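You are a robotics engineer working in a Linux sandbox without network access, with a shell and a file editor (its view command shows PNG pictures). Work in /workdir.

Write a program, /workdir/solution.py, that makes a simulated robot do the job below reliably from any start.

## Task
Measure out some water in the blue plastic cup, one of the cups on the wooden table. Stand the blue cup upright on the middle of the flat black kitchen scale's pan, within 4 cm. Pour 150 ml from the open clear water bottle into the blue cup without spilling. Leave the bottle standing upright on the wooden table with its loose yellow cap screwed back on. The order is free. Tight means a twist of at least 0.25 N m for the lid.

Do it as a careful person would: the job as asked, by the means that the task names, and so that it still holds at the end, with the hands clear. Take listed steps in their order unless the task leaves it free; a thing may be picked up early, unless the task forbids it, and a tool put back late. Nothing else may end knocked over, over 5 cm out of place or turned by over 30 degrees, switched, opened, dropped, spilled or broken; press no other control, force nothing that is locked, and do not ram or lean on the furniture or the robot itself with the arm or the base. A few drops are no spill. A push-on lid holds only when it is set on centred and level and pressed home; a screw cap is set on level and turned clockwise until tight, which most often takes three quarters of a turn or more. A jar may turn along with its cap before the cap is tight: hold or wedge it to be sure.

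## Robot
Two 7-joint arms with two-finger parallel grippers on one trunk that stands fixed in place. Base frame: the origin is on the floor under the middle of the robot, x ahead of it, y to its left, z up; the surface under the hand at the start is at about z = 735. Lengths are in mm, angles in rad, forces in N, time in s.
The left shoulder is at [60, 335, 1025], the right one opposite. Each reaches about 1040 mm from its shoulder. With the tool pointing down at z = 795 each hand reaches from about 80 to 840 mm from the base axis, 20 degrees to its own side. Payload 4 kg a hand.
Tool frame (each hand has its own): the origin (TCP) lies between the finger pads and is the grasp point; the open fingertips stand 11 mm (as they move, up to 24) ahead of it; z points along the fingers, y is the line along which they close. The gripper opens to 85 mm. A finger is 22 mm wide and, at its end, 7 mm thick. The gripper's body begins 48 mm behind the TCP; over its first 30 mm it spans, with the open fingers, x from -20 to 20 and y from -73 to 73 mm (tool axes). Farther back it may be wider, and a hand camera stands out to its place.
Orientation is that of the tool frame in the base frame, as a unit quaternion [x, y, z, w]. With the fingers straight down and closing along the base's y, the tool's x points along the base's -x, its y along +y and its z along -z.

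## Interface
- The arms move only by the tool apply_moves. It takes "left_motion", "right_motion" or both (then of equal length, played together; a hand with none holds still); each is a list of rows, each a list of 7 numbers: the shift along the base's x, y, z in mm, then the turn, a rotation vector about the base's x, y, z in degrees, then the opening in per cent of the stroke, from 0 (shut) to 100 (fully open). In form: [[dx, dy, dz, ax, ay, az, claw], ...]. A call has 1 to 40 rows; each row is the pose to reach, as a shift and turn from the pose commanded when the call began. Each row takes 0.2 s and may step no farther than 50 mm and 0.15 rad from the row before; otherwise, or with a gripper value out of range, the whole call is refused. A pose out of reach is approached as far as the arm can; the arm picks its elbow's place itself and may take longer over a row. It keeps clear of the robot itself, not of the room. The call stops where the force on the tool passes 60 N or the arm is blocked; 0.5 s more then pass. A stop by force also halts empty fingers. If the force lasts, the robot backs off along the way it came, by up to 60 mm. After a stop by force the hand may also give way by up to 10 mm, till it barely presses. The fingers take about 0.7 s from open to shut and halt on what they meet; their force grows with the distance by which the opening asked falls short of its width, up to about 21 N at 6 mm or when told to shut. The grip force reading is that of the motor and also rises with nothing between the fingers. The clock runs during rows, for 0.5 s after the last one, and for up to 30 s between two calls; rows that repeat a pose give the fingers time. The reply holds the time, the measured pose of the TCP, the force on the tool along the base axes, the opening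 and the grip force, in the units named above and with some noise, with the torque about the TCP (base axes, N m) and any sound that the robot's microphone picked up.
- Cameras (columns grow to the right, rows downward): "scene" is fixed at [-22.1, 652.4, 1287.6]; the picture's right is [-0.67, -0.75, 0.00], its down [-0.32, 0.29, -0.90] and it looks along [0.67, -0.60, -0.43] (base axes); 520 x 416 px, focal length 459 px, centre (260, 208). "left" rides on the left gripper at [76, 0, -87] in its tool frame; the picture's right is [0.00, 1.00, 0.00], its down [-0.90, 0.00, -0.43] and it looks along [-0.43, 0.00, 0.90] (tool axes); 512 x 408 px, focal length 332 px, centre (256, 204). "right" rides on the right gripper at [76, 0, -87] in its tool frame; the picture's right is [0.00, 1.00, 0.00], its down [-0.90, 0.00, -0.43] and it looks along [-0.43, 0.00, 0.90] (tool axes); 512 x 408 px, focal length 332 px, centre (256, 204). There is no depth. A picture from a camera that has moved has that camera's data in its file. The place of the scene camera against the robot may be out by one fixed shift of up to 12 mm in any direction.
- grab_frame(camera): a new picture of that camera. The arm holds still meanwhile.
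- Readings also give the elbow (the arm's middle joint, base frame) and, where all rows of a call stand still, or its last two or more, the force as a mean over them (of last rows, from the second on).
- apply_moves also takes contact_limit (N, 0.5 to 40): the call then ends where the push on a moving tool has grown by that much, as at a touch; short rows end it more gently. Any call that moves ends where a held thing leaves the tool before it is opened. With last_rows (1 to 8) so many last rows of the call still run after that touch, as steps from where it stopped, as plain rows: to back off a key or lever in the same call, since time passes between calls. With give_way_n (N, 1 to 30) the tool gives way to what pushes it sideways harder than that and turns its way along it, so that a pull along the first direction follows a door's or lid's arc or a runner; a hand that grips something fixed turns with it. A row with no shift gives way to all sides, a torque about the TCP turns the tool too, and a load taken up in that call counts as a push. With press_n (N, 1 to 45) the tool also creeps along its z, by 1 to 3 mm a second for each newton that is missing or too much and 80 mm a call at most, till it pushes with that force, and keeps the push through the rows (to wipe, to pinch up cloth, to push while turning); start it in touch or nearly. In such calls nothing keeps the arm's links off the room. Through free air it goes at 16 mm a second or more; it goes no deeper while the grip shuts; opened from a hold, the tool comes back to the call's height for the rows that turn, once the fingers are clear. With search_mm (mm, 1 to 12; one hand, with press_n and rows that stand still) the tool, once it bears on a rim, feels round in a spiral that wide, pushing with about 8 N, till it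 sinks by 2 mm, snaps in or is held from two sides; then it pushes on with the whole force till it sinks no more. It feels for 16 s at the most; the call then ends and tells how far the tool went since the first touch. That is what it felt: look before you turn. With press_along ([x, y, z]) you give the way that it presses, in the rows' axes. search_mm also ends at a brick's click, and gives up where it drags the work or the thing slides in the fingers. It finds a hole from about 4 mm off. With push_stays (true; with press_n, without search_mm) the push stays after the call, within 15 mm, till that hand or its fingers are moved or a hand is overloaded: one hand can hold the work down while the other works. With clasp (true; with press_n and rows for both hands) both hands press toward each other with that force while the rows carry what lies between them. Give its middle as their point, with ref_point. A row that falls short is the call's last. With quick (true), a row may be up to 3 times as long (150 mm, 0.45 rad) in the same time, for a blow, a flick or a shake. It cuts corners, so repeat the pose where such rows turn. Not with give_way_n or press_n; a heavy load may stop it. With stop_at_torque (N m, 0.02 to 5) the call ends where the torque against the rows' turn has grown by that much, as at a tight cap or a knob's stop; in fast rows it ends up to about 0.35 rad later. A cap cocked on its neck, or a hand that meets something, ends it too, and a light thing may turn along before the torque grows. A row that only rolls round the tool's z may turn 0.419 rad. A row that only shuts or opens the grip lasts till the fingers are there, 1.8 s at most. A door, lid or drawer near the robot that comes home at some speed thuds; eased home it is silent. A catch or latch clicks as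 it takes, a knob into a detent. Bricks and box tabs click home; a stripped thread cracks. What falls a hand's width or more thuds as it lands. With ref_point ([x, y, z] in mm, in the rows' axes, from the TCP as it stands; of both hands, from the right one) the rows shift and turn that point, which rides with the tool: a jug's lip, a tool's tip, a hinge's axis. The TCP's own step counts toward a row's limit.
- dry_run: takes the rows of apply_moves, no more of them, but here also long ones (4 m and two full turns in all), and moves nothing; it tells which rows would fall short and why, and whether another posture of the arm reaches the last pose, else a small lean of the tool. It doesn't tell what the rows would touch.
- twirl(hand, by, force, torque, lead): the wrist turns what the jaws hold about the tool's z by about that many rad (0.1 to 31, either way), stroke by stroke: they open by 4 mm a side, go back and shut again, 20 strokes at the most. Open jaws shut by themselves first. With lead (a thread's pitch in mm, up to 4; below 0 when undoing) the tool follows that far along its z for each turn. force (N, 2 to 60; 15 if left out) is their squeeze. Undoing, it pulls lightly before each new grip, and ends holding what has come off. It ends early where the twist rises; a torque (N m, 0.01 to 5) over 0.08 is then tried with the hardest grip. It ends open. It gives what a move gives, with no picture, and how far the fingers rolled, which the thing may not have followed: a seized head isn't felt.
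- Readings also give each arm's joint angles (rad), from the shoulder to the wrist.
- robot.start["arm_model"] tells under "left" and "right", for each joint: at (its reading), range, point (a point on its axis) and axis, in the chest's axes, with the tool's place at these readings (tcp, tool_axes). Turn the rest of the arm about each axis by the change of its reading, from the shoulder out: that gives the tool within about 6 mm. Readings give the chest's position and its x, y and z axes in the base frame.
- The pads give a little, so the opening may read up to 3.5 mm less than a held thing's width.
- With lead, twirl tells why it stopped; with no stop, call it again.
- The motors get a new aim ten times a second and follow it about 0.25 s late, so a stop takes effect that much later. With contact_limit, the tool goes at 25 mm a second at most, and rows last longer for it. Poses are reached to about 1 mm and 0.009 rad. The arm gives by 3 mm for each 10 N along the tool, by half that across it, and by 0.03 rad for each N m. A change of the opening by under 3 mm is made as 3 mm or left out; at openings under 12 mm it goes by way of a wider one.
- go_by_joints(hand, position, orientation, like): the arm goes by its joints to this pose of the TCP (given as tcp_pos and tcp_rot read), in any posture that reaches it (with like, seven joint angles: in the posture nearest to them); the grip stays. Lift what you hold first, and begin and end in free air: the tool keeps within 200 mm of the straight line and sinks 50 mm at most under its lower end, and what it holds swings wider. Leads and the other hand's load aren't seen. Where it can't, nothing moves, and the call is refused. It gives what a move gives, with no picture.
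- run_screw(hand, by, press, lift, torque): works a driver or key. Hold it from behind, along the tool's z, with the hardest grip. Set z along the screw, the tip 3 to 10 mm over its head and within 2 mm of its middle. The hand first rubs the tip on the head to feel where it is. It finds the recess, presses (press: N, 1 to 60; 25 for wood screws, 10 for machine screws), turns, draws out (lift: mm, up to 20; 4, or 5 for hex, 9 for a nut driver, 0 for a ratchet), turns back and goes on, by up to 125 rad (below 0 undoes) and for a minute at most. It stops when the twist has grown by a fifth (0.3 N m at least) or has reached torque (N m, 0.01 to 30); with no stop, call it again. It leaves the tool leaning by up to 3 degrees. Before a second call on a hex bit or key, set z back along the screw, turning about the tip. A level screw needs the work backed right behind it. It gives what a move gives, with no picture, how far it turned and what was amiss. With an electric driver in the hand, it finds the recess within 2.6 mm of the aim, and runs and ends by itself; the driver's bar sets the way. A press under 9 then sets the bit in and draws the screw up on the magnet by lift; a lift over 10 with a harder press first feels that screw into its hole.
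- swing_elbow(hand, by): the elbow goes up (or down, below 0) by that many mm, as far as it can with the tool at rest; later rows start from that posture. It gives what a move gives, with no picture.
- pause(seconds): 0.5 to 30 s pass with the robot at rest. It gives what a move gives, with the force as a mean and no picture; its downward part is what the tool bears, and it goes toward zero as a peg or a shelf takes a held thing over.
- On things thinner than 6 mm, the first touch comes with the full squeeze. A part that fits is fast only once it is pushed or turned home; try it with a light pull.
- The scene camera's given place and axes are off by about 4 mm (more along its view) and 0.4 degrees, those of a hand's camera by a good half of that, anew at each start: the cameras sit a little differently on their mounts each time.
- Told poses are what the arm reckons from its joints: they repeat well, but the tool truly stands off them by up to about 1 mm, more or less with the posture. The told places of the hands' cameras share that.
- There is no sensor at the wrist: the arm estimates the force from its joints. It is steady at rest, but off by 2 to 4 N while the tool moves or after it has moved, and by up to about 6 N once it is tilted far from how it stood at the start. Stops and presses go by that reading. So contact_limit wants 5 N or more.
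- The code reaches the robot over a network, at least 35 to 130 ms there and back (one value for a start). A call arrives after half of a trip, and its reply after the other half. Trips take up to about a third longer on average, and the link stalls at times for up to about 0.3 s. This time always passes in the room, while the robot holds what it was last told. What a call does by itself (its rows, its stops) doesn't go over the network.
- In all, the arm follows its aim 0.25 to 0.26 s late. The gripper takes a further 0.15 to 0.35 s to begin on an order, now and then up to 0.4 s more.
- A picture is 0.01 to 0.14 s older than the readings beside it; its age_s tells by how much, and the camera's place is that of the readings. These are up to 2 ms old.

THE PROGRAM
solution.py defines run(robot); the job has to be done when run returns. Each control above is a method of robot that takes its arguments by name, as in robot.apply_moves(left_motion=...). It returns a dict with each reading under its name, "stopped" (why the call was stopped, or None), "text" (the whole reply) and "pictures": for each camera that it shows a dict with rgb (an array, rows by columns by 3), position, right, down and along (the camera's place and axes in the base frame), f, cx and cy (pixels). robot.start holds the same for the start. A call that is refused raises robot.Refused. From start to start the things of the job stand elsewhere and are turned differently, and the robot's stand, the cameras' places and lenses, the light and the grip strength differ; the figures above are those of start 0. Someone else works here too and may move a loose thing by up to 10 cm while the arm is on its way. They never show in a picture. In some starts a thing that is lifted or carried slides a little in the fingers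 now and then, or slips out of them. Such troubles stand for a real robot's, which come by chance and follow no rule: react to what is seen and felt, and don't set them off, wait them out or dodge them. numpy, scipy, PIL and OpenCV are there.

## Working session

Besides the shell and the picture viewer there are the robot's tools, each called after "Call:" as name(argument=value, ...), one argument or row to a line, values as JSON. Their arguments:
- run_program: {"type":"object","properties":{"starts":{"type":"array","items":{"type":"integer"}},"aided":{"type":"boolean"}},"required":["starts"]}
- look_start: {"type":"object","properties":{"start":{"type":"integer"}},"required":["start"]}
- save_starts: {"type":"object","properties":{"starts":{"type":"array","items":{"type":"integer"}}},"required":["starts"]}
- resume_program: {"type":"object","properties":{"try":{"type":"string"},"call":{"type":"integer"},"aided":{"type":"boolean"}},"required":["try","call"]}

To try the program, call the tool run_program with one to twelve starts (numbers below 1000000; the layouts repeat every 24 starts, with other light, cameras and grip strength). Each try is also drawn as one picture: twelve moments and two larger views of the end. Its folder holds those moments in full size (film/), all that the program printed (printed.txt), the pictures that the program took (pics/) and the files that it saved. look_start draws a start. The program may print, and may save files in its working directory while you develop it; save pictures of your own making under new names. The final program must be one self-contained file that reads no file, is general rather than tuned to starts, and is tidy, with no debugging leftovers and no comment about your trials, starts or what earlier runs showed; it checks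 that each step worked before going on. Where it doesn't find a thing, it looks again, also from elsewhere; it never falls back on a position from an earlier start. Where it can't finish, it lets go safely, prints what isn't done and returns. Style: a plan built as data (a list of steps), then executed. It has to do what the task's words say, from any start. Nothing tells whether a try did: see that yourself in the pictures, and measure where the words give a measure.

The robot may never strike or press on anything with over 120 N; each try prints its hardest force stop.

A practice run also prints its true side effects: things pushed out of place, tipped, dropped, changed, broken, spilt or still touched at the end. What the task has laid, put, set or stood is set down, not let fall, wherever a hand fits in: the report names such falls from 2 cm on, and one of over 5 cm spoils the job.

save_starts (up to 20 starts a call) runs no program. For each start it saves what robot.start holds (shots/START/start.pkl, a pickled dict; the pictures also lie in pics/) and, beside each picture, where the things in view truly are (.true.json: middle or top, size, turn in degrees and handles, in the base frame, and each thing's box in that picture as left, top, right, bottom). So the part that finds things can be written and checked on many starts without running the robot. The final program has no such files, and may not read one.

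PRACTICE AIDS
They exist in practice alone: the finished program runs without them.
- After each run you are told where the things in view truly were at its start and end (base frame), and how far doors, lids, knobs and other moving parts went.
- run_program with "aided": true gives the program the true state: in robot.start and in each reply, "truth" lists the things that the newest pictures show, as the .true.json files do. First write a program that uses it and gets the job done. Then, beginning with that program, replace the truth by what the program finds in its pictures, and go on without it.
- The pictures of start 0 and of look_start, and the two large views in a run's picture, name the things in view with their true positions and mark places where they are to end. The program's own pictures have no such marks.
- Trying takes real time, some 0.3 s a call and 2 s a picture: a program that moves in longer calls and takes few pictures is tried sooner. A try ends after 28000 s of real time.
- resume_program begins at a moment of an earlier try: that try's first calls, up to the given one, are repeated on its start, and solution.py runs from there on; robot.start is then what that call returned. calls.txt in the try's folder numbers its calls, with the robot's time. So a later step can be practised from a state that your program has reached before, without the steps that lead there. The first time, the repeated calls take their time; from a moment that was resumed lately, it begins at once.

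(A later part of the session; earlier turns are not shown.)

```bash
cd /workdir; cat > dev/summ.py <<'E'
import json,pickle,sys,glob
for s in range(24):
    d=pickle.load(open(f'shots/{s}/start.pkl','rb'))
    th={}
    for c in ['scene','left','right']:
        for t in json.load(open(f'shots/{s}/pics/000_{c}.true.json'))['things']:
            th.setdefault(t['name'],t)
    print('---',s,'L',d['left_tcp_pos'],'R',d['right_tcp_pos'],'chest',d['chest position'][2], 'cam',d['pictures']['scene']['position'],d['pictures']['scene']['f'],d['pictures']['left']['f'])
    print('   ',' | '.join(f"{n[:12]} {[int(x) for x in t.get('centre',t.get('top',[]))]} {[int(x) for x in t.get('size',[])]} {t.get('yaw')}" if 'size' in t else str(t) for n,t in sorted(th.items())))
E
python3 dev/summ.py
```

```text
--- 0 L [397.8, 229.2, 1112.8] R [430.5, -161.9, 1141.1] chest 1024.6 cam [ -22.1  652.4 1287.6] 459.0 331.6
    angle bracke [500, 110, 750] [50, 40, 30] -65.0 | blue plastic [861, 275, 795] [99, 97, 120] 162.0 | kitchen scal [838, -20, 753] [146, 140] -90.0 | lid [600, 70, 741] [32, 32, 13] -90.0 | round file [484, -214, 747] [210, 27, 23] -78.0 | water bottle [523, 6, 841] [64, 64, 213] -110.0 | wooden table [764, -160, 735] [980, 700] -90.0
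--- 1 L [394.8, 235.9, 1177.5] R [442.1, -126.0, 1134.7] chest 1024.9 cam [1212.7  476.8 1647.2] 404.0 331.6
    angle bracke [450, 60, 750] [50, 40, 30] -65.0 | blue plastic [957, 177, 795] [99, 97, 120] 139.0 | {'name': 'enable button', 'centre': [505.0, 524.0, 853.0], 'handles': [[501.0, 523.0, 853.0]], 'moves': 'slides', 'axis': [0.96, 0.29, 0.0], 'now': -0.0, 'shut_open': [0.0, 4.0]} | kitchen scal [788, -70, 753] [146, 140] -90.0 | lid [550, 20, 741] [32, 32, 13] -90.0 | round file [434, -264, 747] [210, 27, 23] -78.0 | water bottle [542, 108, 841] [64, 64, 213] 132.0 | wooden table [714, -210, 735] [980, 700] -90.0
--- 2 L [383.5, 254.5, 1132.8] R [445.0, -117.5, 1100.7] chest 1024.6 cam [ 1644.2 -1000.5  1661.1] 484.5 331.6
    angle bracke [450, 110, 750] [50, 40, 30] -65.0 | blue plastic [765, 285, 795] [99, 97, 120] -127.0 | cup marked S [490, -430, 795] [99, 97, 120] -90.0 | cup marked S [660, 150, 795] [99, 97, 120] -90.0 | {'name': 'emergency stop button', 'centre': [575.0, 588.0, 1090.0], 'handles': [[575.0, 588.0, 1092.0]], 'moves': 'slides', 'axis': [0.0, 0.0, -1.0], 'now': 0.0, 'shut_open': [0.0, 8.0], 'box': [362, 41, 372, 48]} | {'name': 'enable button', 'centre': [505.0, 574.0, 853.0], 'handles': [[501.0, 573.0, 853.0]], 'moves': 'slides', 'axis': [0.96, 0.29, 0.0], 'now': -0.0, 'shut_open': [0.0, 4.0]} | kitchen scal [788, -20, 753] [146, 140] -90.0 | {'name': 'kitchen scale tare button', 'centre': [684.0, -75.0, 754.0], 'handles': [[684.0, -75.0, 756.0]], 'moves': 'slides', 'axis': [0.0, 0.0, -1.0], 'now': -0.0, 'shut_open': [0.0, 2.0]} | lid [550, 70, 741] [32, 32, 13] -90.0 | round file [434, -214, 747] [210, 27, 23] -78.0 | {'name': 'sponge', 'centre': [670.0, -180.0, 751.0], 'corners': [[719.0, -158.0, 738.0], [631.0, -143.0, 738.0], [621.0, -202.0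, 752.0], [709.0, -217.0, 764.0]], 'top_z': 767.0, 'box': [219, 193, 250, 220]} | water bottle [550, 154, 841] [64, 64, 213] 29.0 | wooden table [714, -160, 735] [980, 700] -90.0
--- 3 L [337.4, 166.5, 1188.5] R [361.7, -103.1, 1168.9] chest 1024.8 cam [ 1427.1 -1143.7  1737.4] 453.7 331.6
    blue plastic [920, 172, 795] [99, 97, 120] -37.0 | kitchen scal [788, -20, 753] [146, 140] -90.0 | round file [434, -214, 747] [210, 27, 23] -78.0 | water bottle [480, 12, 841] [64, 64, 213] 110.0 | wooden table [714, -160, 735] [980, 700] -90.0
--- 4 L [305.4, 578.9, 1151.6] R [363.7, -98.8, 1144.5] chest 1024.8 cam [1186.8 -571.3 1886.3] 291.8 331.6
    blue plastic [772, 240, 795] [99, 97, 120] -99.0 | {'name': 'cabinet mains switch', 'centre': [460.0, 573.0, 762.0], 'handles': [[456.0, 572.0, 763.0]], 'moves': 'turns', 'axis': [-0.29, 0.96, 0.0], 'pivot': [461.0, 574.0, 762.0], 'now': 10.0, 'shut_open': [-10.0, 10.0]} | drive cabine [657, 563, 905] [215, 388, 340] -73.0 | {'name': 'emergency stop button', 'centre': [525.0, 588.0, 1090.0], 'handles': [[525.0, 588.0, 1092.0]], 'moves': 'slides', 'axis': [0.0, 0.0, -1.0], 'now': 0.0, 'shut_open': [0.0, 8.0], 'box': [330, 66, 339, 74]} | {'name': 'enable button', 'centre': [455.0, 574.0, 853.0], 'handles': [[451.0, 573.0, 853.0]], 'moves': 'slides', 'axis': [0.96, 0.29, 0.0], 'now': -0.0, 'shut_open': [0.0, 4.0]} | kitchen scal [738, -20, 753] [146, 140] -90.0 | round file [384, -214, 747] [210, 27, 23] -78.0 | solder spool [348, 663, 750] [58, 58, 31] -90.0 | water bottle [475, -64, 841] [64, 64, 213] 153.0 | wooden table [664, -160, 735] [980, 700] -90.0
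--- 5 L [316.7, 564.6, 1100.4] R [408.9, -209.6, 1131.4] chest 1024.9 cam [1222.6  307.4 1959.4] 359.0 331.6
    blue plastic [817, 175, 795] [99, 97, 120] 81.0 | {'name': 'cabinet mains switch', 'centre': [460.0, 523.0, 762.0], 'handles': [[456.0, 522.0, 763.0]], 'moves': 'turns', 'axis': [-0.29, 0.96, 0.0], 'pivot': [461.0, 524.0, 762.0], 'now': 10.0, 'shut_open': [-10.0, 10.0]} | cup marked S [440, -480, 795] [99, 97, 120] -90.0 | drive cabine [657, 513, 905] [215, 388, 340] -73.0 | {'name': 'emergency stop button', 'centre': [525.0, 538.0, 1090.0], 'handles': [[525.0, 538.0, 1092.0]], 'moves': 'slides', 'axis': [0.0, 0.0, -1.0], 'now': 0.0, 'shut_open': [0.0, 8.0], 'box': [441, 237, 457, 250]} | {'name': 'enable button', 'centre': [455.0, 524.0, 853.0], 'handles': [[451.0, 523.0, 853.0]], 'moves': 'slides', 'axis': [0.96, 0.29, 0.0], 'now': -0.0, 'shut_open': [0.0, 4.0]} | kitchen scal [738, -70, 753] [146, 140] -90.0 | {'name': 'kitchen scale tare button', 'centre': [634.0, -125.0, 754.0], 'handles': [[634.0, -125.0, 756.0]], 'moves': 'slides', 'axis': [0.0, 0.0, -1.0], 'now': -0.0, 'shut_open': [0.0, 2.0]} | round file [384, -264, 747] [210, 27, 23] -78.0 | solder spool [348, 613, 750] [58, 58, 31] -90.0 | {'name': 'sponge', 'centre': [620.0, -230.0, 751.0], 'corners': [[669.0, -208.0, 738.0], [581.0, -193.0, 738.0], [571.0, -252.0, 752.0], [659.0, -267.0, 764.0]], 'top_z': 767.0, 'box': [196, 215, 223, 241]} | taped plasti [566, 694, 795] [104, 97, 120] -90.0 | water bottle [454, -65, 841] [64, 64, 213] 23.0 | wooden table [664, -210, 735] [980, 700] -90.0
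--- 6 L [302.5, 579.9, 1086.0] R [360.3, -107.3, 1179.2] chest 1024.7 cam [ 630.1  877.2 1755.7] 545.9 331.6
    blue plastic [760, 284, 795] [99, 97, 120] 9.0 | {'name': 'cabinet mains switch', 'centre': [510.0, 573.0, 762.0], 'handles': [[506.0, 572.0, 763.0]], 'moves': 'turns', 'axis': [-0.29, 0.96, 0.0], 'pivot': [511.0, 574.0, 762.0], 'now': 10.0, 'shut_open': [-10.0, 10.0]} | drive cabine [707, 563, 905] [215, 388, 340] -73.0 | {'name': 'emergency stop button', 'centre': [575.0, 588.0, 1090.0], 'handles': [[575.0, 588.0, 1092.0]], 'moves': 'slides', 'axis': [0.0, 0.0, -1.0], 'now': 0.0, 'shut_open': [0.0, 8.0], 'box': [248, 390, 281, 416]} | {'name': 'enable button', 'centre': [505.0, 574.0, 853.0], 'handles': [[501.0, 573.0, 853.0]], 'moves': 'slides', 'axis': [0.96, 0.29, 0.0], 'now': -0.0, 'shut_open': [0.0, 4.0]} | kitchen scal [788, -20, 753] [146, 140] -90.0 | round file [434, -214, 747] [210, 27, 23] -78.0 | solder spool [398, 663, 750] [58, 58, 31] -90.0 | water bottle [522, -87, 841] [64, 64, 213] 98.0 | wooden table [714, -160, 735] [980, 700] -90.0
--- 7 L [426.9, 171.5, 1105.4] R [410.1, -208.4, 1116.4] chest 1024.9 cam [ 732.5  889.7 1954.7] 571.5 331.6
    angle bracke [450, 60, 750] [50, 40, 30] -65.0 | blue plastic [1007, 53, 795] [99, 97, 120] 56.0 | cup marked S [490, -480, 795] [99, 97, 120] -90.0 | cup marked S [660, 100, 795] [99, 97, 120] -90.0 | {'name': 'emergency stop button', 'centre': [575.0, 538.0, 1090.0], 'handles': [[575.0, 538.0, 1092.0]], 'moves': 'slides', 'axis': [0.0, 0.0, -1.0], 'now': 0.0, 'shut_open': [0.0, 8.0], 'box': [332, 372, 358, 397]} | kitchen scal [788, -70, 753] [146, 140] -90.0 | lid [550, 20, 741] [32, 32, 13] -90.0 | round file [434, -264, 747] [210, 27, 23] -78.0 | {'name': 'sponge', 'centre': [670.0, -230.0, 751.0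], 'corners': [[719.0, -208.0, 738.0], [631.0, -193.0, 738.0], [621.0, -252.0, 752.0], [709.0, -267.0, 764.0]], 'top_z': 767.0, 'box': [238, 163, 273, 188]} | water bottle [442, -82, 841] [64, 64, 213] -156.0 | wooden table [714, -210, 735] [980, 700] -90.0
--- 8 L [322.4, 559.8, 1098.3] R [398.4, -229.9, 1137.1] chest 1024.8 cam [ 944.8  816.8 1774.5] 417.0 331.6
    blue plastic [828, 160, 795] [99, 97, 120] 91.0 | {'name': 'cabinet mains switch', 'centre': [509.0, 523.0, 762.0], 'handles': [[506.0, 522.0, 763.0]], 'moves': 'turns', 'axis': [-0.29, 0.96, 0.0], 'pivot': [511.0, 524.0, 762.0], 'now': 10.0, 'shut_open': [-10.0, 10.0]} | cup marked S [490, -480, 795] [99, 97, 120] -90.0 | drive cabine [707, 513, 905] [215, 388, 340] -73.0 | {'name': 'emergency stop button', 'centre': [575.0, 538.0, 1090.0], 'handles': [[575.0, 538.0, 1092.0]], 'moves': 'slides', 'axis': [0.0, 0.0, -1.0], 'now': 0.0, 'shut_open': [0.0, 8.0], 'box': [355, 313, 377, 333]} | {'name': 'enable button', 'centre': [505.0, 524.0, 853.0], 'handles': [[501.0, 523.0, 853.0]], 'moves': 'slides', 'axis': [0.96, 0.29, 0.0], 'now': -0.0, 'shut_open': [0.0, 4.0]} | kitchen scal [788, -70, 753] [146, 140] -90.0 | round file [434, -264, 747] [210, 27, 23] -78.0 | solder spool [398, 613, 750] [58, 58, 31] -90.0 | taped plasti [616, 694, 795] [104, 97, 120] -90.0 | water bottle [435, -89, 841] [64, 64, 213] 28.0 | wooden table [714, -210, 735] [980, 700] -90.0
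--- 9 L [340.0, 161.6, 1182.7] R [400.8, -225.4, 1136.9] chest 1024.9 cam [ -24.2  712.8 1302.4] 460.7 331.6
    blue plastic [809, 119, 795] [99, 97, 120] -94.0 | cup marked S [440, -480, 795] [99, 97, 120] -90.0 | {'name': 'emergency stop button', 'centre': [525.0, 538.0, 1090.0], 'handles': [[525.0, 538.0, 1092.0]], 'moves': 'slides', 'axis': [0.0, 0.0, -1.0], 'now': 0.0, 'shut_open': [0.0, 8.0], 'box': [0, 174, 11, 198]} | kitchen scal [738, -70, 753] [146, 140] -90.0 | round file [384, -264, 747] [210, 27, 23] -78.0 | {'name': 'sponge', 'centre': [620.0, -230.0, 751.0], 'corners': [[669.0, -208.0, 738.0], [581.0, -193.0, 738.0], [571.0, -252.0, 752.0], [659.0, -267.0, 764.0]], 'top_z': 767.0, 'box': [283, 193, 323, 220]} | water bottle [361, -69, 841] [64, 64, 213] -115.0 | wooden table [664, -210, 735] [980, 700] -90.0
--- 10 L [420.4, 188.0, 1087.7] R [405.5, -217.0, 1085.2] chest 1024.8 cam [  664.3 -1182.4  2045.8] 502.3 331.6
    angle bracke [450, 60, 750] [50, 40, 30] -65.0 | blue plastic [894, 174, 795] [99, 97, 120] -170.0 | cup marked S [490, -480, 795] [99, 97, 120] -90.0 | cup marked S [660, 100, 795] [99, 97, 120] -90.0 | {'name': 'emergency stop button', 'centre': [575.0, 538.0, 1090.0], 'handles': [[575.0, 538.0, 1092.0]], 'moves': 'slides', 'axis': [0.0, 0.0, -1.0], 'now': 0.0, 'shut_open': [0.0, 8.0], 'box': [185, 11, 196, 20]} | kitchen scal [788, -70, 753] [146, 140] -90.0 | {'name': 'kitchen scale tare button', 'centre': [684.0, -125.0, 754.0], 'handles': [[684.0, -125.0, 756.0]], 'moves': 'slides', 'axis': [0.0, 0.0, -1.0], 'now': -0.0, 'shut_open': [0.0, 2.0]} | lid [550, 20, 741] [32, 32, 13] -90.0 | round file [434, -264, 747] [210, 27, 23] -78.0 | {'name': 'sponge', 'centre': [670.0, -230.0, 751.0], 'corners': [[719.0, -208.0, 738.0], [631.0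, -193.0, 738.0], [621.0, -252.0, 752.0], [709.0, -267.0, 764.0]], 'top_z': 767.0, 'box': [217, 228, 248, 251]} | water bottle [554, -148, 841] [64, 64, 213] -45.0 | wooden table [714, -210, 735] [980, 700] -90.0
--- 11 L [315.9, 568.8, 1170.9] R [331.9, -177.6, 1180.2] chest 1024.7 cam [ 805.3 1153.8 1932.6] 571.5 331.6
    blue plastic [786, 209, 795] [99, 97, 120] -8.0 | {'name': 'cabinet mains switch', 'centre': [460.0, 523.0, 762.0], 'handles': [[456.0, 522.0, 763.0]], 'moves': 'turns', 'axis': [-0.29, 0.96, 0.0], 'pivot': [461.0, 524.0, 762.0], 'now': 10.0, 'shut_open': [-10.0, 10.0]} | drive cabine [657, 513, 905] [215, 388, 340] -73.0 | {'name': 'emergency stop button', 'centre': [525.0, 538.0, 1090.0], 'handles': [[525.0, 538.0, 1092.0]], 'moves': 'slides', 'axis': [0.0, 0.0, -1.0], 'now': 0.0, 'shut_open': [0.0, 8.0], 'box': [313, 319, 335, 338]} | {'name': 'enable button', 'centre': [455.0, 524.0, 853.0], 'handles': [[451.0, 523.0, 853.0]], 'moves': 'slides', 'axis': [0.96, 0.29, 0.0], 'now': -0.0, 'shut_open': [0.0, 4.0]} | kitchen scal [738, -70, 753] [146, 140] -90.0 | round file [384, -264, 747] [210, 27, 23] -78.0 | solder spool [348, 613, 750] [58, 58, 31] -90.0 | water bottle [553, -59, 841] [64, 64, 213] 111.0 | wooden table [664, -210, 735] [980, 700] -90.0
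--- 12 L [408.6, 210.8, 1086.4] R [427.8, -169.0, 1131.7] chest 1024.8 cam [1178.7  579.9 1701.8] 463.1 331.6
    angle bracke [500, 160, 750] [50, 40, 30] -65.0 | blue plastic [975, 256, 795] [99, 97, 120] 169.0 | cup marked S [540, -380, 795] [99, 97, 120] -90.0 | cup marked S [710, 200, 795] [99, 97, 120] -90.0 | kitchen scal [838, 30, 753] [146, 140] -90.0 | lid [600, 120, 741] [32, 32, 13] -90.0 | round file [484, -164, 747] [210, 27, 23] -78.0 | water bottle [602, -104, 841] [64, 64, 213] 116.0 | wooden table [764, -110, 735] [980, 700] -90.0
--- 13 L [309.6, 575.4, 1163.6] R [336.4, -168.8, 1183.3] chest 1024.8 cam [1422.7 -353.4 1851.5] 346.1 331.6
    blue plastic [874, 256, 795] [99, 97, 120] 30.0 | {'name': 'cabinet mains switch', 'centre': [510.0, 573.0, 762.0], 'handles': [[506.0, 572.0, 763.0]], 'moves': 'turns', 'axis': [-0.29, 0.96, 0.0], 'pivot': [511.0, 574.0, 762.0], 'now': 10.0, 'shut_open': [-10.0, 10.0]} | {'name': 'emergency stop button', 'centre': [575.0, 588.0, 1090.0], 'handles': [[575.0, 588.0, 1092.0]], 'moves': 'slides', 'axis': [0.0, 0.0, -1.0], 'now': 0.0, 'shut_open': [0.0, 8.0], 'box': [411, 85, 422, 94]} | {'name': 'enable button', 'centre': [505.0, 574.0, 853.0], 'handles': [[501.0, 573.0, 853.0]], 'moves': 'slides', 'axis': [0.96, 0.29, 0.0], 'now': -0.0, 'shut_open': [0.0, 4.0]} | kitchen scal [788, -20, 753] [146, 140] -90.0 | round file [434, -214, 747] [210, 27, 23] -78.0 | solder spool [398, 663, 750] [58, 58, 31] -90.0 | water bottle [522, -92, 841] [64, 64, 213] -4.0 | wooden table [714, -160, 735] [980, 700] -90.0
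--- 14 L [335.3, 170.7, 1187.2] R [432.6, -154.6, 1086.0] chest 1024.8 cam [1409.6   41.8 1764.5] 452.0 331.6
    angle bracke [450, 110, 750] [50, 40, 30] -65.0 | blue plastic [953, 147, 795] [99, 97, 120] 87.0 | cup marked S [490, -430, 795] [99, 97, 120] -90.0 | kitchen scal [788, -20, 753] [146, 140] -90.0 | {'name': 'kitchen scale tare button', 'centre': [684.0, -75.0, 754.0], 'handles': [[684.0, -75.0, 756.0]], 'moves': 'slides', 'axis': [0.0, 0.0, -1.0], 'now': -0.0, 'shut_open': [0.0, 2.0], 'box': [308, 256, 315, 261]} | lid [550, 70, 741] [32, 32, 13] -90.0 | round file [434, -214, 747] [210, 27, 23] -78.0 | {'name': 'sponge', 'centre': [670.0, -180.0, 751.0], 'corners': [[719.0, -158.0, 738.0], [631.0, -143.0, 738.0], [621.0, -202.0, 752.0], [709.0, -217.0, 764.0]], 'top_z': 767.0, 'box': [259, 226, 294, 264]} | water bottle [432, -1, 841] [64, 64, 213] -175.0 | wooden table [714, -160, 735] [980, 700] -90.0
--- 15 L [308.5, 574.7, 1124.0] R [436.1, -145.0, 1124.0] chest 1024.9 cam [1169.1  514.5 1911.8] 356.9 331.6
    blue plastic [871, 164, 795] [99, 97, 120] -74.0 | {'name': 'cabinet mains switch', 'centre': [510.0, 573.0, 762.0], 'handles': [[506.0, 572.0, 763.0]], 'moves': 'turns', 'axis': [-0.29, 0.96, 0.0], 'pivot': [511.0, 574.0, 762.0], 'now': 10.0, 'shut_open': [-10.0, 10.0]} | cup marked S [490, -430, 795] [99, 97, 120] -90.0 | {'name': 'emergency stop button', 'centre': [575.0, 588.0, 1090.0], 'handles': [[575.0, 588.0, 1092.0]], 'moves': 'slides', 'axis': [0.0, 0.0, -1.0], 'now': 0.0, 'shut_open': [0.0, 8.0], 'box': [427, 268, 444, 283]} | {'name': 'enable button', 'centre': [505.0, 574.0, 853.0], 'handles': [[501.0, 573.0, 853.0]], 'moves': 'slides', 'axis': [0.96, 0.29, 0.0], 'now': -0.0, 'shut_open': [0.0, 4.0]} | kitchen scal [788, -20, 753] [146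, 140] -90.0 | round file [434, -214, 747] [210, 27, 23] -78.0 | solder spool [398, 663, 750] [58, 58, 31] -90.0 | {'name': 'sponge', 'centre': [670.0, -180.0, 751.0], 'corners': [[719.0, -158.0, 738.0], [631.0, -143.0, 738.0], [621.0, -202.0, 752.0], [709.0, -217.0, 764.0]], 'top_z': 767.0, 'box': [193, 209, 221, 234]} | water bottle [597, -38, 841] [64, 64, 213] -165.0 | wooden table [714, -160, 735] [980, 700] -90.0
--- 16 L [432.0, 157.4, 1114.2] R [332.2, -176.7, 1187.2] chest 1024.9 cam [ 313.6 -811.5 1834.8] 446.3 331.6
    angle bracke [400, 60, 750] [50, 40, 30] -65.0 | blue plastic [797, 156, 795] [99, 97, 120] 63.0 | cup marked S [610, 100, 795] [99, 97, 120] -90.0 | {'name': 'emergency stop button', 'centre': [525.0, 538.0, 1090.0], 'handles': [[525.0, 538.0, 1092.0]], 'moves': 'slides', 'axis': [0.0, 0.0, -1.0], 'now': 0.0, 'shut_open': [0.0, 8.0], 'box': [85, 57, 92, 67]} | kitchen scal [738, -70, 753] [146, 140] -90.0 | lid [500, 20, 741] [32, 32, 13] -90.0 | round file [384, -264, 747] [210, 27, 23] -78.0 | water bottle [525, -52, 841] [64, 64, 213] -63.0 | wooden table [664, -210, 735] [980, 700] -90.0
--- 17 L [419.3, 188.6, 1116.0] R [408.9, -210.6, 1157.2] chest 1024.8 cam [ -106.5 -1372.9  2293.2] 571.5 331.6
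    angle bracke [400, 60, 750] [50, 40, 30] -65.0 | blue plastic [944, 153, 795] [99, 97, 120] -89.0 | cup marked S [610, 100, 795] [99, 97, 120] -90.0 | kitchen scal [738, -70, 753] [146, 140] -90.0 | lid [500, 20, 741] [32, 32, 13] -90.0 | round file [384, -264, 747] [210, 27, 23] -78.0 | water bottle [378, -78, 841] [64, 64, 213] -73.0 | wooden table [664, -210, 735] [980, 700] -90.0
--- 18 L [405.0, 219.2, 1149.5] R [437.3, -142.9, 1116.6] chest 1024.7 cam [  313.2 -1164.8  1510.3] 399.3 331.6
    angle bracke [450, 60, 750] [50, 40, 30] -65.0 | blue plastic [935, 200, 795] [99, 97, 120] -17.0 | {'name': 'enable button', 'centre': [505.0, 524.0, 853.0], 'handles': [[501.0, 523.0, 853.0]], 'moves': 'slides', 'axis': [0.96, 0.29, 0.0], 'now': -0.0, 'shut_open': [0.0, 4.0]} | kitchen scal [788, -70, 753] [146, 140] -90.0 | {'name': 'kitchen scale tare button', 'centre': [684.0, -125.0, 754.0], 'handles': [[684.0, -125.0, 756.0]], 'moves': 'slides', 'axis': [0.0, 0.0, -1.0], 'now': -0.0, 'shut_open': [0.0, 2.0]} | lid [550, 20, 741] [32, 32, 13] -90.0 | round file [434, -264, 747] [210, 27, 23] -78.0 | {'name': 'sponge', 'centre': [670.0, -230.0, 751.0], 'corners': [[719.0, -208.0, 738.0], [631.0, -193.0, 738.0], [621.0, -252.0, 752.0], [709.0, -267.0, 764.0]], 'top_z': 767.0, 'box': [239, 249, 272, 272]} | water bottle [424, -51, 841] [64, 64, 213] -53.0 | wooden table [714, -210, 735] [980, 700] -90.0
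--- 19 L [349.1, 139.9, 1190.6] R [404.9, -218.8, 1092.5] chest 1024.9 cam [1168.7 -926.  1616.3] 320.1 331.6
    angle bracke [400, 60, 750] [50, 40, 30] -65.0 | blue plastic [630, 282, 795] [99, 97, 120] -94.0 | circuit boar [610, -400, 741] [80, 60, 12] -90.0 | cup marked S [440, -480, 795] [99, 97, 120] -90.0 | {'name': 'emergency stop button', 'centre': [525.0, 538.0, 1090.0], 'handles': [[525.0, 538.0, 1092.0]], 'moves': 'slides', 'axis': [0.0, 0.0, -1.0], 'now': 0.0, 'shut_open': [0.0, 8.0], 'box': [338, 43, 347, 50]} | kitchen scal [738, -70, 753] [146, 140] -90.0 | {'name': 'kitchen scale tare button', 'centre': [634.0, -125.0, 754.0], 'handles': [[634.0, -125.0, 756.0]], 'moves': 'slides', 'axis': [0.0, 0.0, -1.0], 'now': -0.0, 'shut_open': [0.0, 2.0]} | lid [500, 20, 741] [32, 32, 13] -90.0 | round file [384, -264, 747] [210, 27, 23] -78.0 | {'name': 'sponge', 'centre': [620.0, -230.0, 751.0], 'corners': [[669.0, -208.0, 738.0], [581.0, -193.0, 738.0], [571.0, -252.0, 752.0], [659.0, -267.0, 764.0]], 'top_z': 767.0, 'box': [243, 190, 270, 215]} | water bottle [486, -183, 841] [64, 64, 213] -12.0 | wooden table [664, -210, 735] [980, 700] -90.0
--- 20 L [475.8, 264.1, 1089.5] R [440.5, -134.3, 1136.5] chest 1024.8 cam [1066.9 -853.2 1657.8] 322.9 331.6
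    angle bracke [400, 160, 750] [50, 40, 30] -65.0 | blue plastic [659, 350, 795] [99, 97, 120] -25.0 | cup marked S [440, -380, 795] [99, 97, 120] -90.0 | cup marked S [610, 200, 795] [99, 97, 120] -90.0 | drive cabine [657, 613, 905] [215, 388, 340] -73.0 | {'name': 'emergency stop button', 'centre': [525.0, 638.0, 1090.0], 'handles': [[525.0, 638.0, 1092.0]], 'moves': 'slides', 'axis': [0.0, 0.0, -1.0], 'now': 0.0, 'shut_open': [0.0, 8.0], 'box': [330, 32, 339, 39]} | kitchen scal [738, 30, 753] [146, 140] -90.0 | {'name': 'kitchen scale tare button', 'centre': [634.0, -25.0, 754.0], 'handles': [[634.0, -25.0, 756.0]], 'moves': 'slides', 'axis': [0.0, 0.0, -1.0], 'now': -0.0, 'shut_open': [0.0, 2.0]} | lid [500, 120, 741] [32, 32, 13] -90.0 | round file [384, -164, 747] [210, 27, 23] -78.0 | {'name': 'sponge', 'centre': [620.0, -130.0, 751.0], 'corners': [[669.0, -108.0, 738.0], [581.0, -93.0, 738.0], [571.0, -152.0, 752.0], [659.0, -167.0, 764.0]], 'top_z': 767.0, 'box': [249, 188, 277, 213]} | water bottle [539, 3, 841] [64, 64, 213] 155.0 | wooden table [664, -110, 735] [980, 700] -90.0
--- 21 L [409.2, 209.4, 1145.5] R [443.2, -122.1, 1116.8] chest 1024.8 cam [ 808.4  762.7 1674.5] 536.6 331.6
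    angle bracke [450, 160, 750] [50, 40, 30] -65.0 | blue plastic [700, 350, 795] [99, 97, 120] 33.0 | cup marked S [490, -380, 795] [99, 97, 120] -90.0 | cup marked S [660, 200, 795] [99, 97, 120] -90.0 | kitchen scal [788, 30, 753] [146, 140] -90.0 | {'name': 'kitchen scale tare button', 'centre': [684.0, -25.0, 754.0], 'handles': [[684.0, -25.0, 756.0]], 'moves': 'slides', 'axis': [0.0, 0.0, -1.0], 'now': -0.0, 'shut_open': [0.0, 2.0], 'box': [236, 212, 244, 218]} | lid [550, 120, 741] [32, 32, 13] -90.0 | round file [434, -164, 747] [210, 27, 23] -78.0 | {'name': 'sponge', 'centre': [670.0, -130.0, 751.0], 'corners': [[719.0, -108.0, 738.0], [631.0, -93.0, 738.0], [621.0, -152.0, 752.0], [709.0, -167.0, 764.0]], 'top_z': 767.0, 'box': [217, 169, 258, 197]} | water bottle [590, -8, 841] [64, 64, 213] -155.0 | wooden table [714, -110, 735] [980, 700] -90.0
--- 22 L [438.2, 140.0, 1101.1] R [417.9, -191.9, 1155.5] chest 1025.0 cam [ 709.5  601.8 1743.6] 501.6 331.6
    angle bracke [450, 60, 750] [50, 40, 30] -65.0 | blue plastic [710, 254, 795] [99, 97, 120] 95.0 | cup marked S [660, 100, 795] [99, 97, 120] -90.0 | kitchen scal [788, -70, 753] [146, 140] -90.0 | lid [550, 20, 741] [32, 32, 13] -90.0 | round file [434, -264, 747] [210, 27, 23] -78.0 | water bottle [545, -182, 841] [64, 64, 213] 122.0 | wooden table [714, -210, 735] [980, 700] -90.0
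--- 23 L [337.9, 539.7, 1130.2] R [420.4, -186.4, 1101.6] chest 1025.0 cam [  18.3  -24.5 1482.9] 236.5 331.6
    angle bracke [400, 60, 750] [50, 40, 30] -65.0 | blue plastic [849, 274, 795] [99, 97, 120] 176.0 | {'name': 'cabinet mains switch', 'centre': [459.0, 523.0, 762.0], 'handles': [[456.0, 522.0, 763.0]], 'moves': 'turns', 'axis': [-0.29, 0.96, 0.0], 'pivot': [461.0, 524.0, 762.0], 'now': 10.0, 'shut_open': [-10.0, 10.0], 'box': [42, 266, 52, 272]} | cup marked S [440, -480, 795] [99, 97, 120] -90.0 | drive cabine [657, 513, 905] [215, 388, 340] -73.0 | {'name': 'enable button', 'centre': [455.0, 524.0, 853.0], 'handles': [[451.0, 523.0, 853.0]], 'moves': 'slides', 'axis': [0.96, 0.29, 0.0], 'now': -0.0, 'shut_open': [0.0, 4.0], 'box': [16, 256, 27, 263]} | kitchen scal [738, -70, 753] [146, 140] -90.0 | {'name': 'kitchen scale tare button', 'centre': [634.0, -125.0, 754.0], 'handles': [[634.0, -125.0, 756.0]], 'moves': 'slides', 'axis': [0.0, 0.0, -1.0], 'now': -0.0, 'shut_open': [0.0, 2.0]} | lid [500, 20, 741] [32, 32, 13] -90.0 | round file [384, -264, 747] [210, 27, 23] -78.0 | solder spool [348, 613, 750] [58, 58, 31] -90.0 | {'name': 'sponge', 'centre': [620.0, -230.0, 751.0], 'corners': [[669.0, -208.0, 738.0], [581.0, -193.0, 738.0], [571.0, -252.0, 752.0], [659.0, -267.0, 764.0]], 'top_z': 767.0, 'box': [252, 165, 271, 188]} | taped plasti [566, 694, 795] [104, 97, 120] -90.0 | water bottle [489, -291, 841] [64, 64, 213] -115.0 | wooden table [664, -210, 735] [980, 700] -90.0
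```

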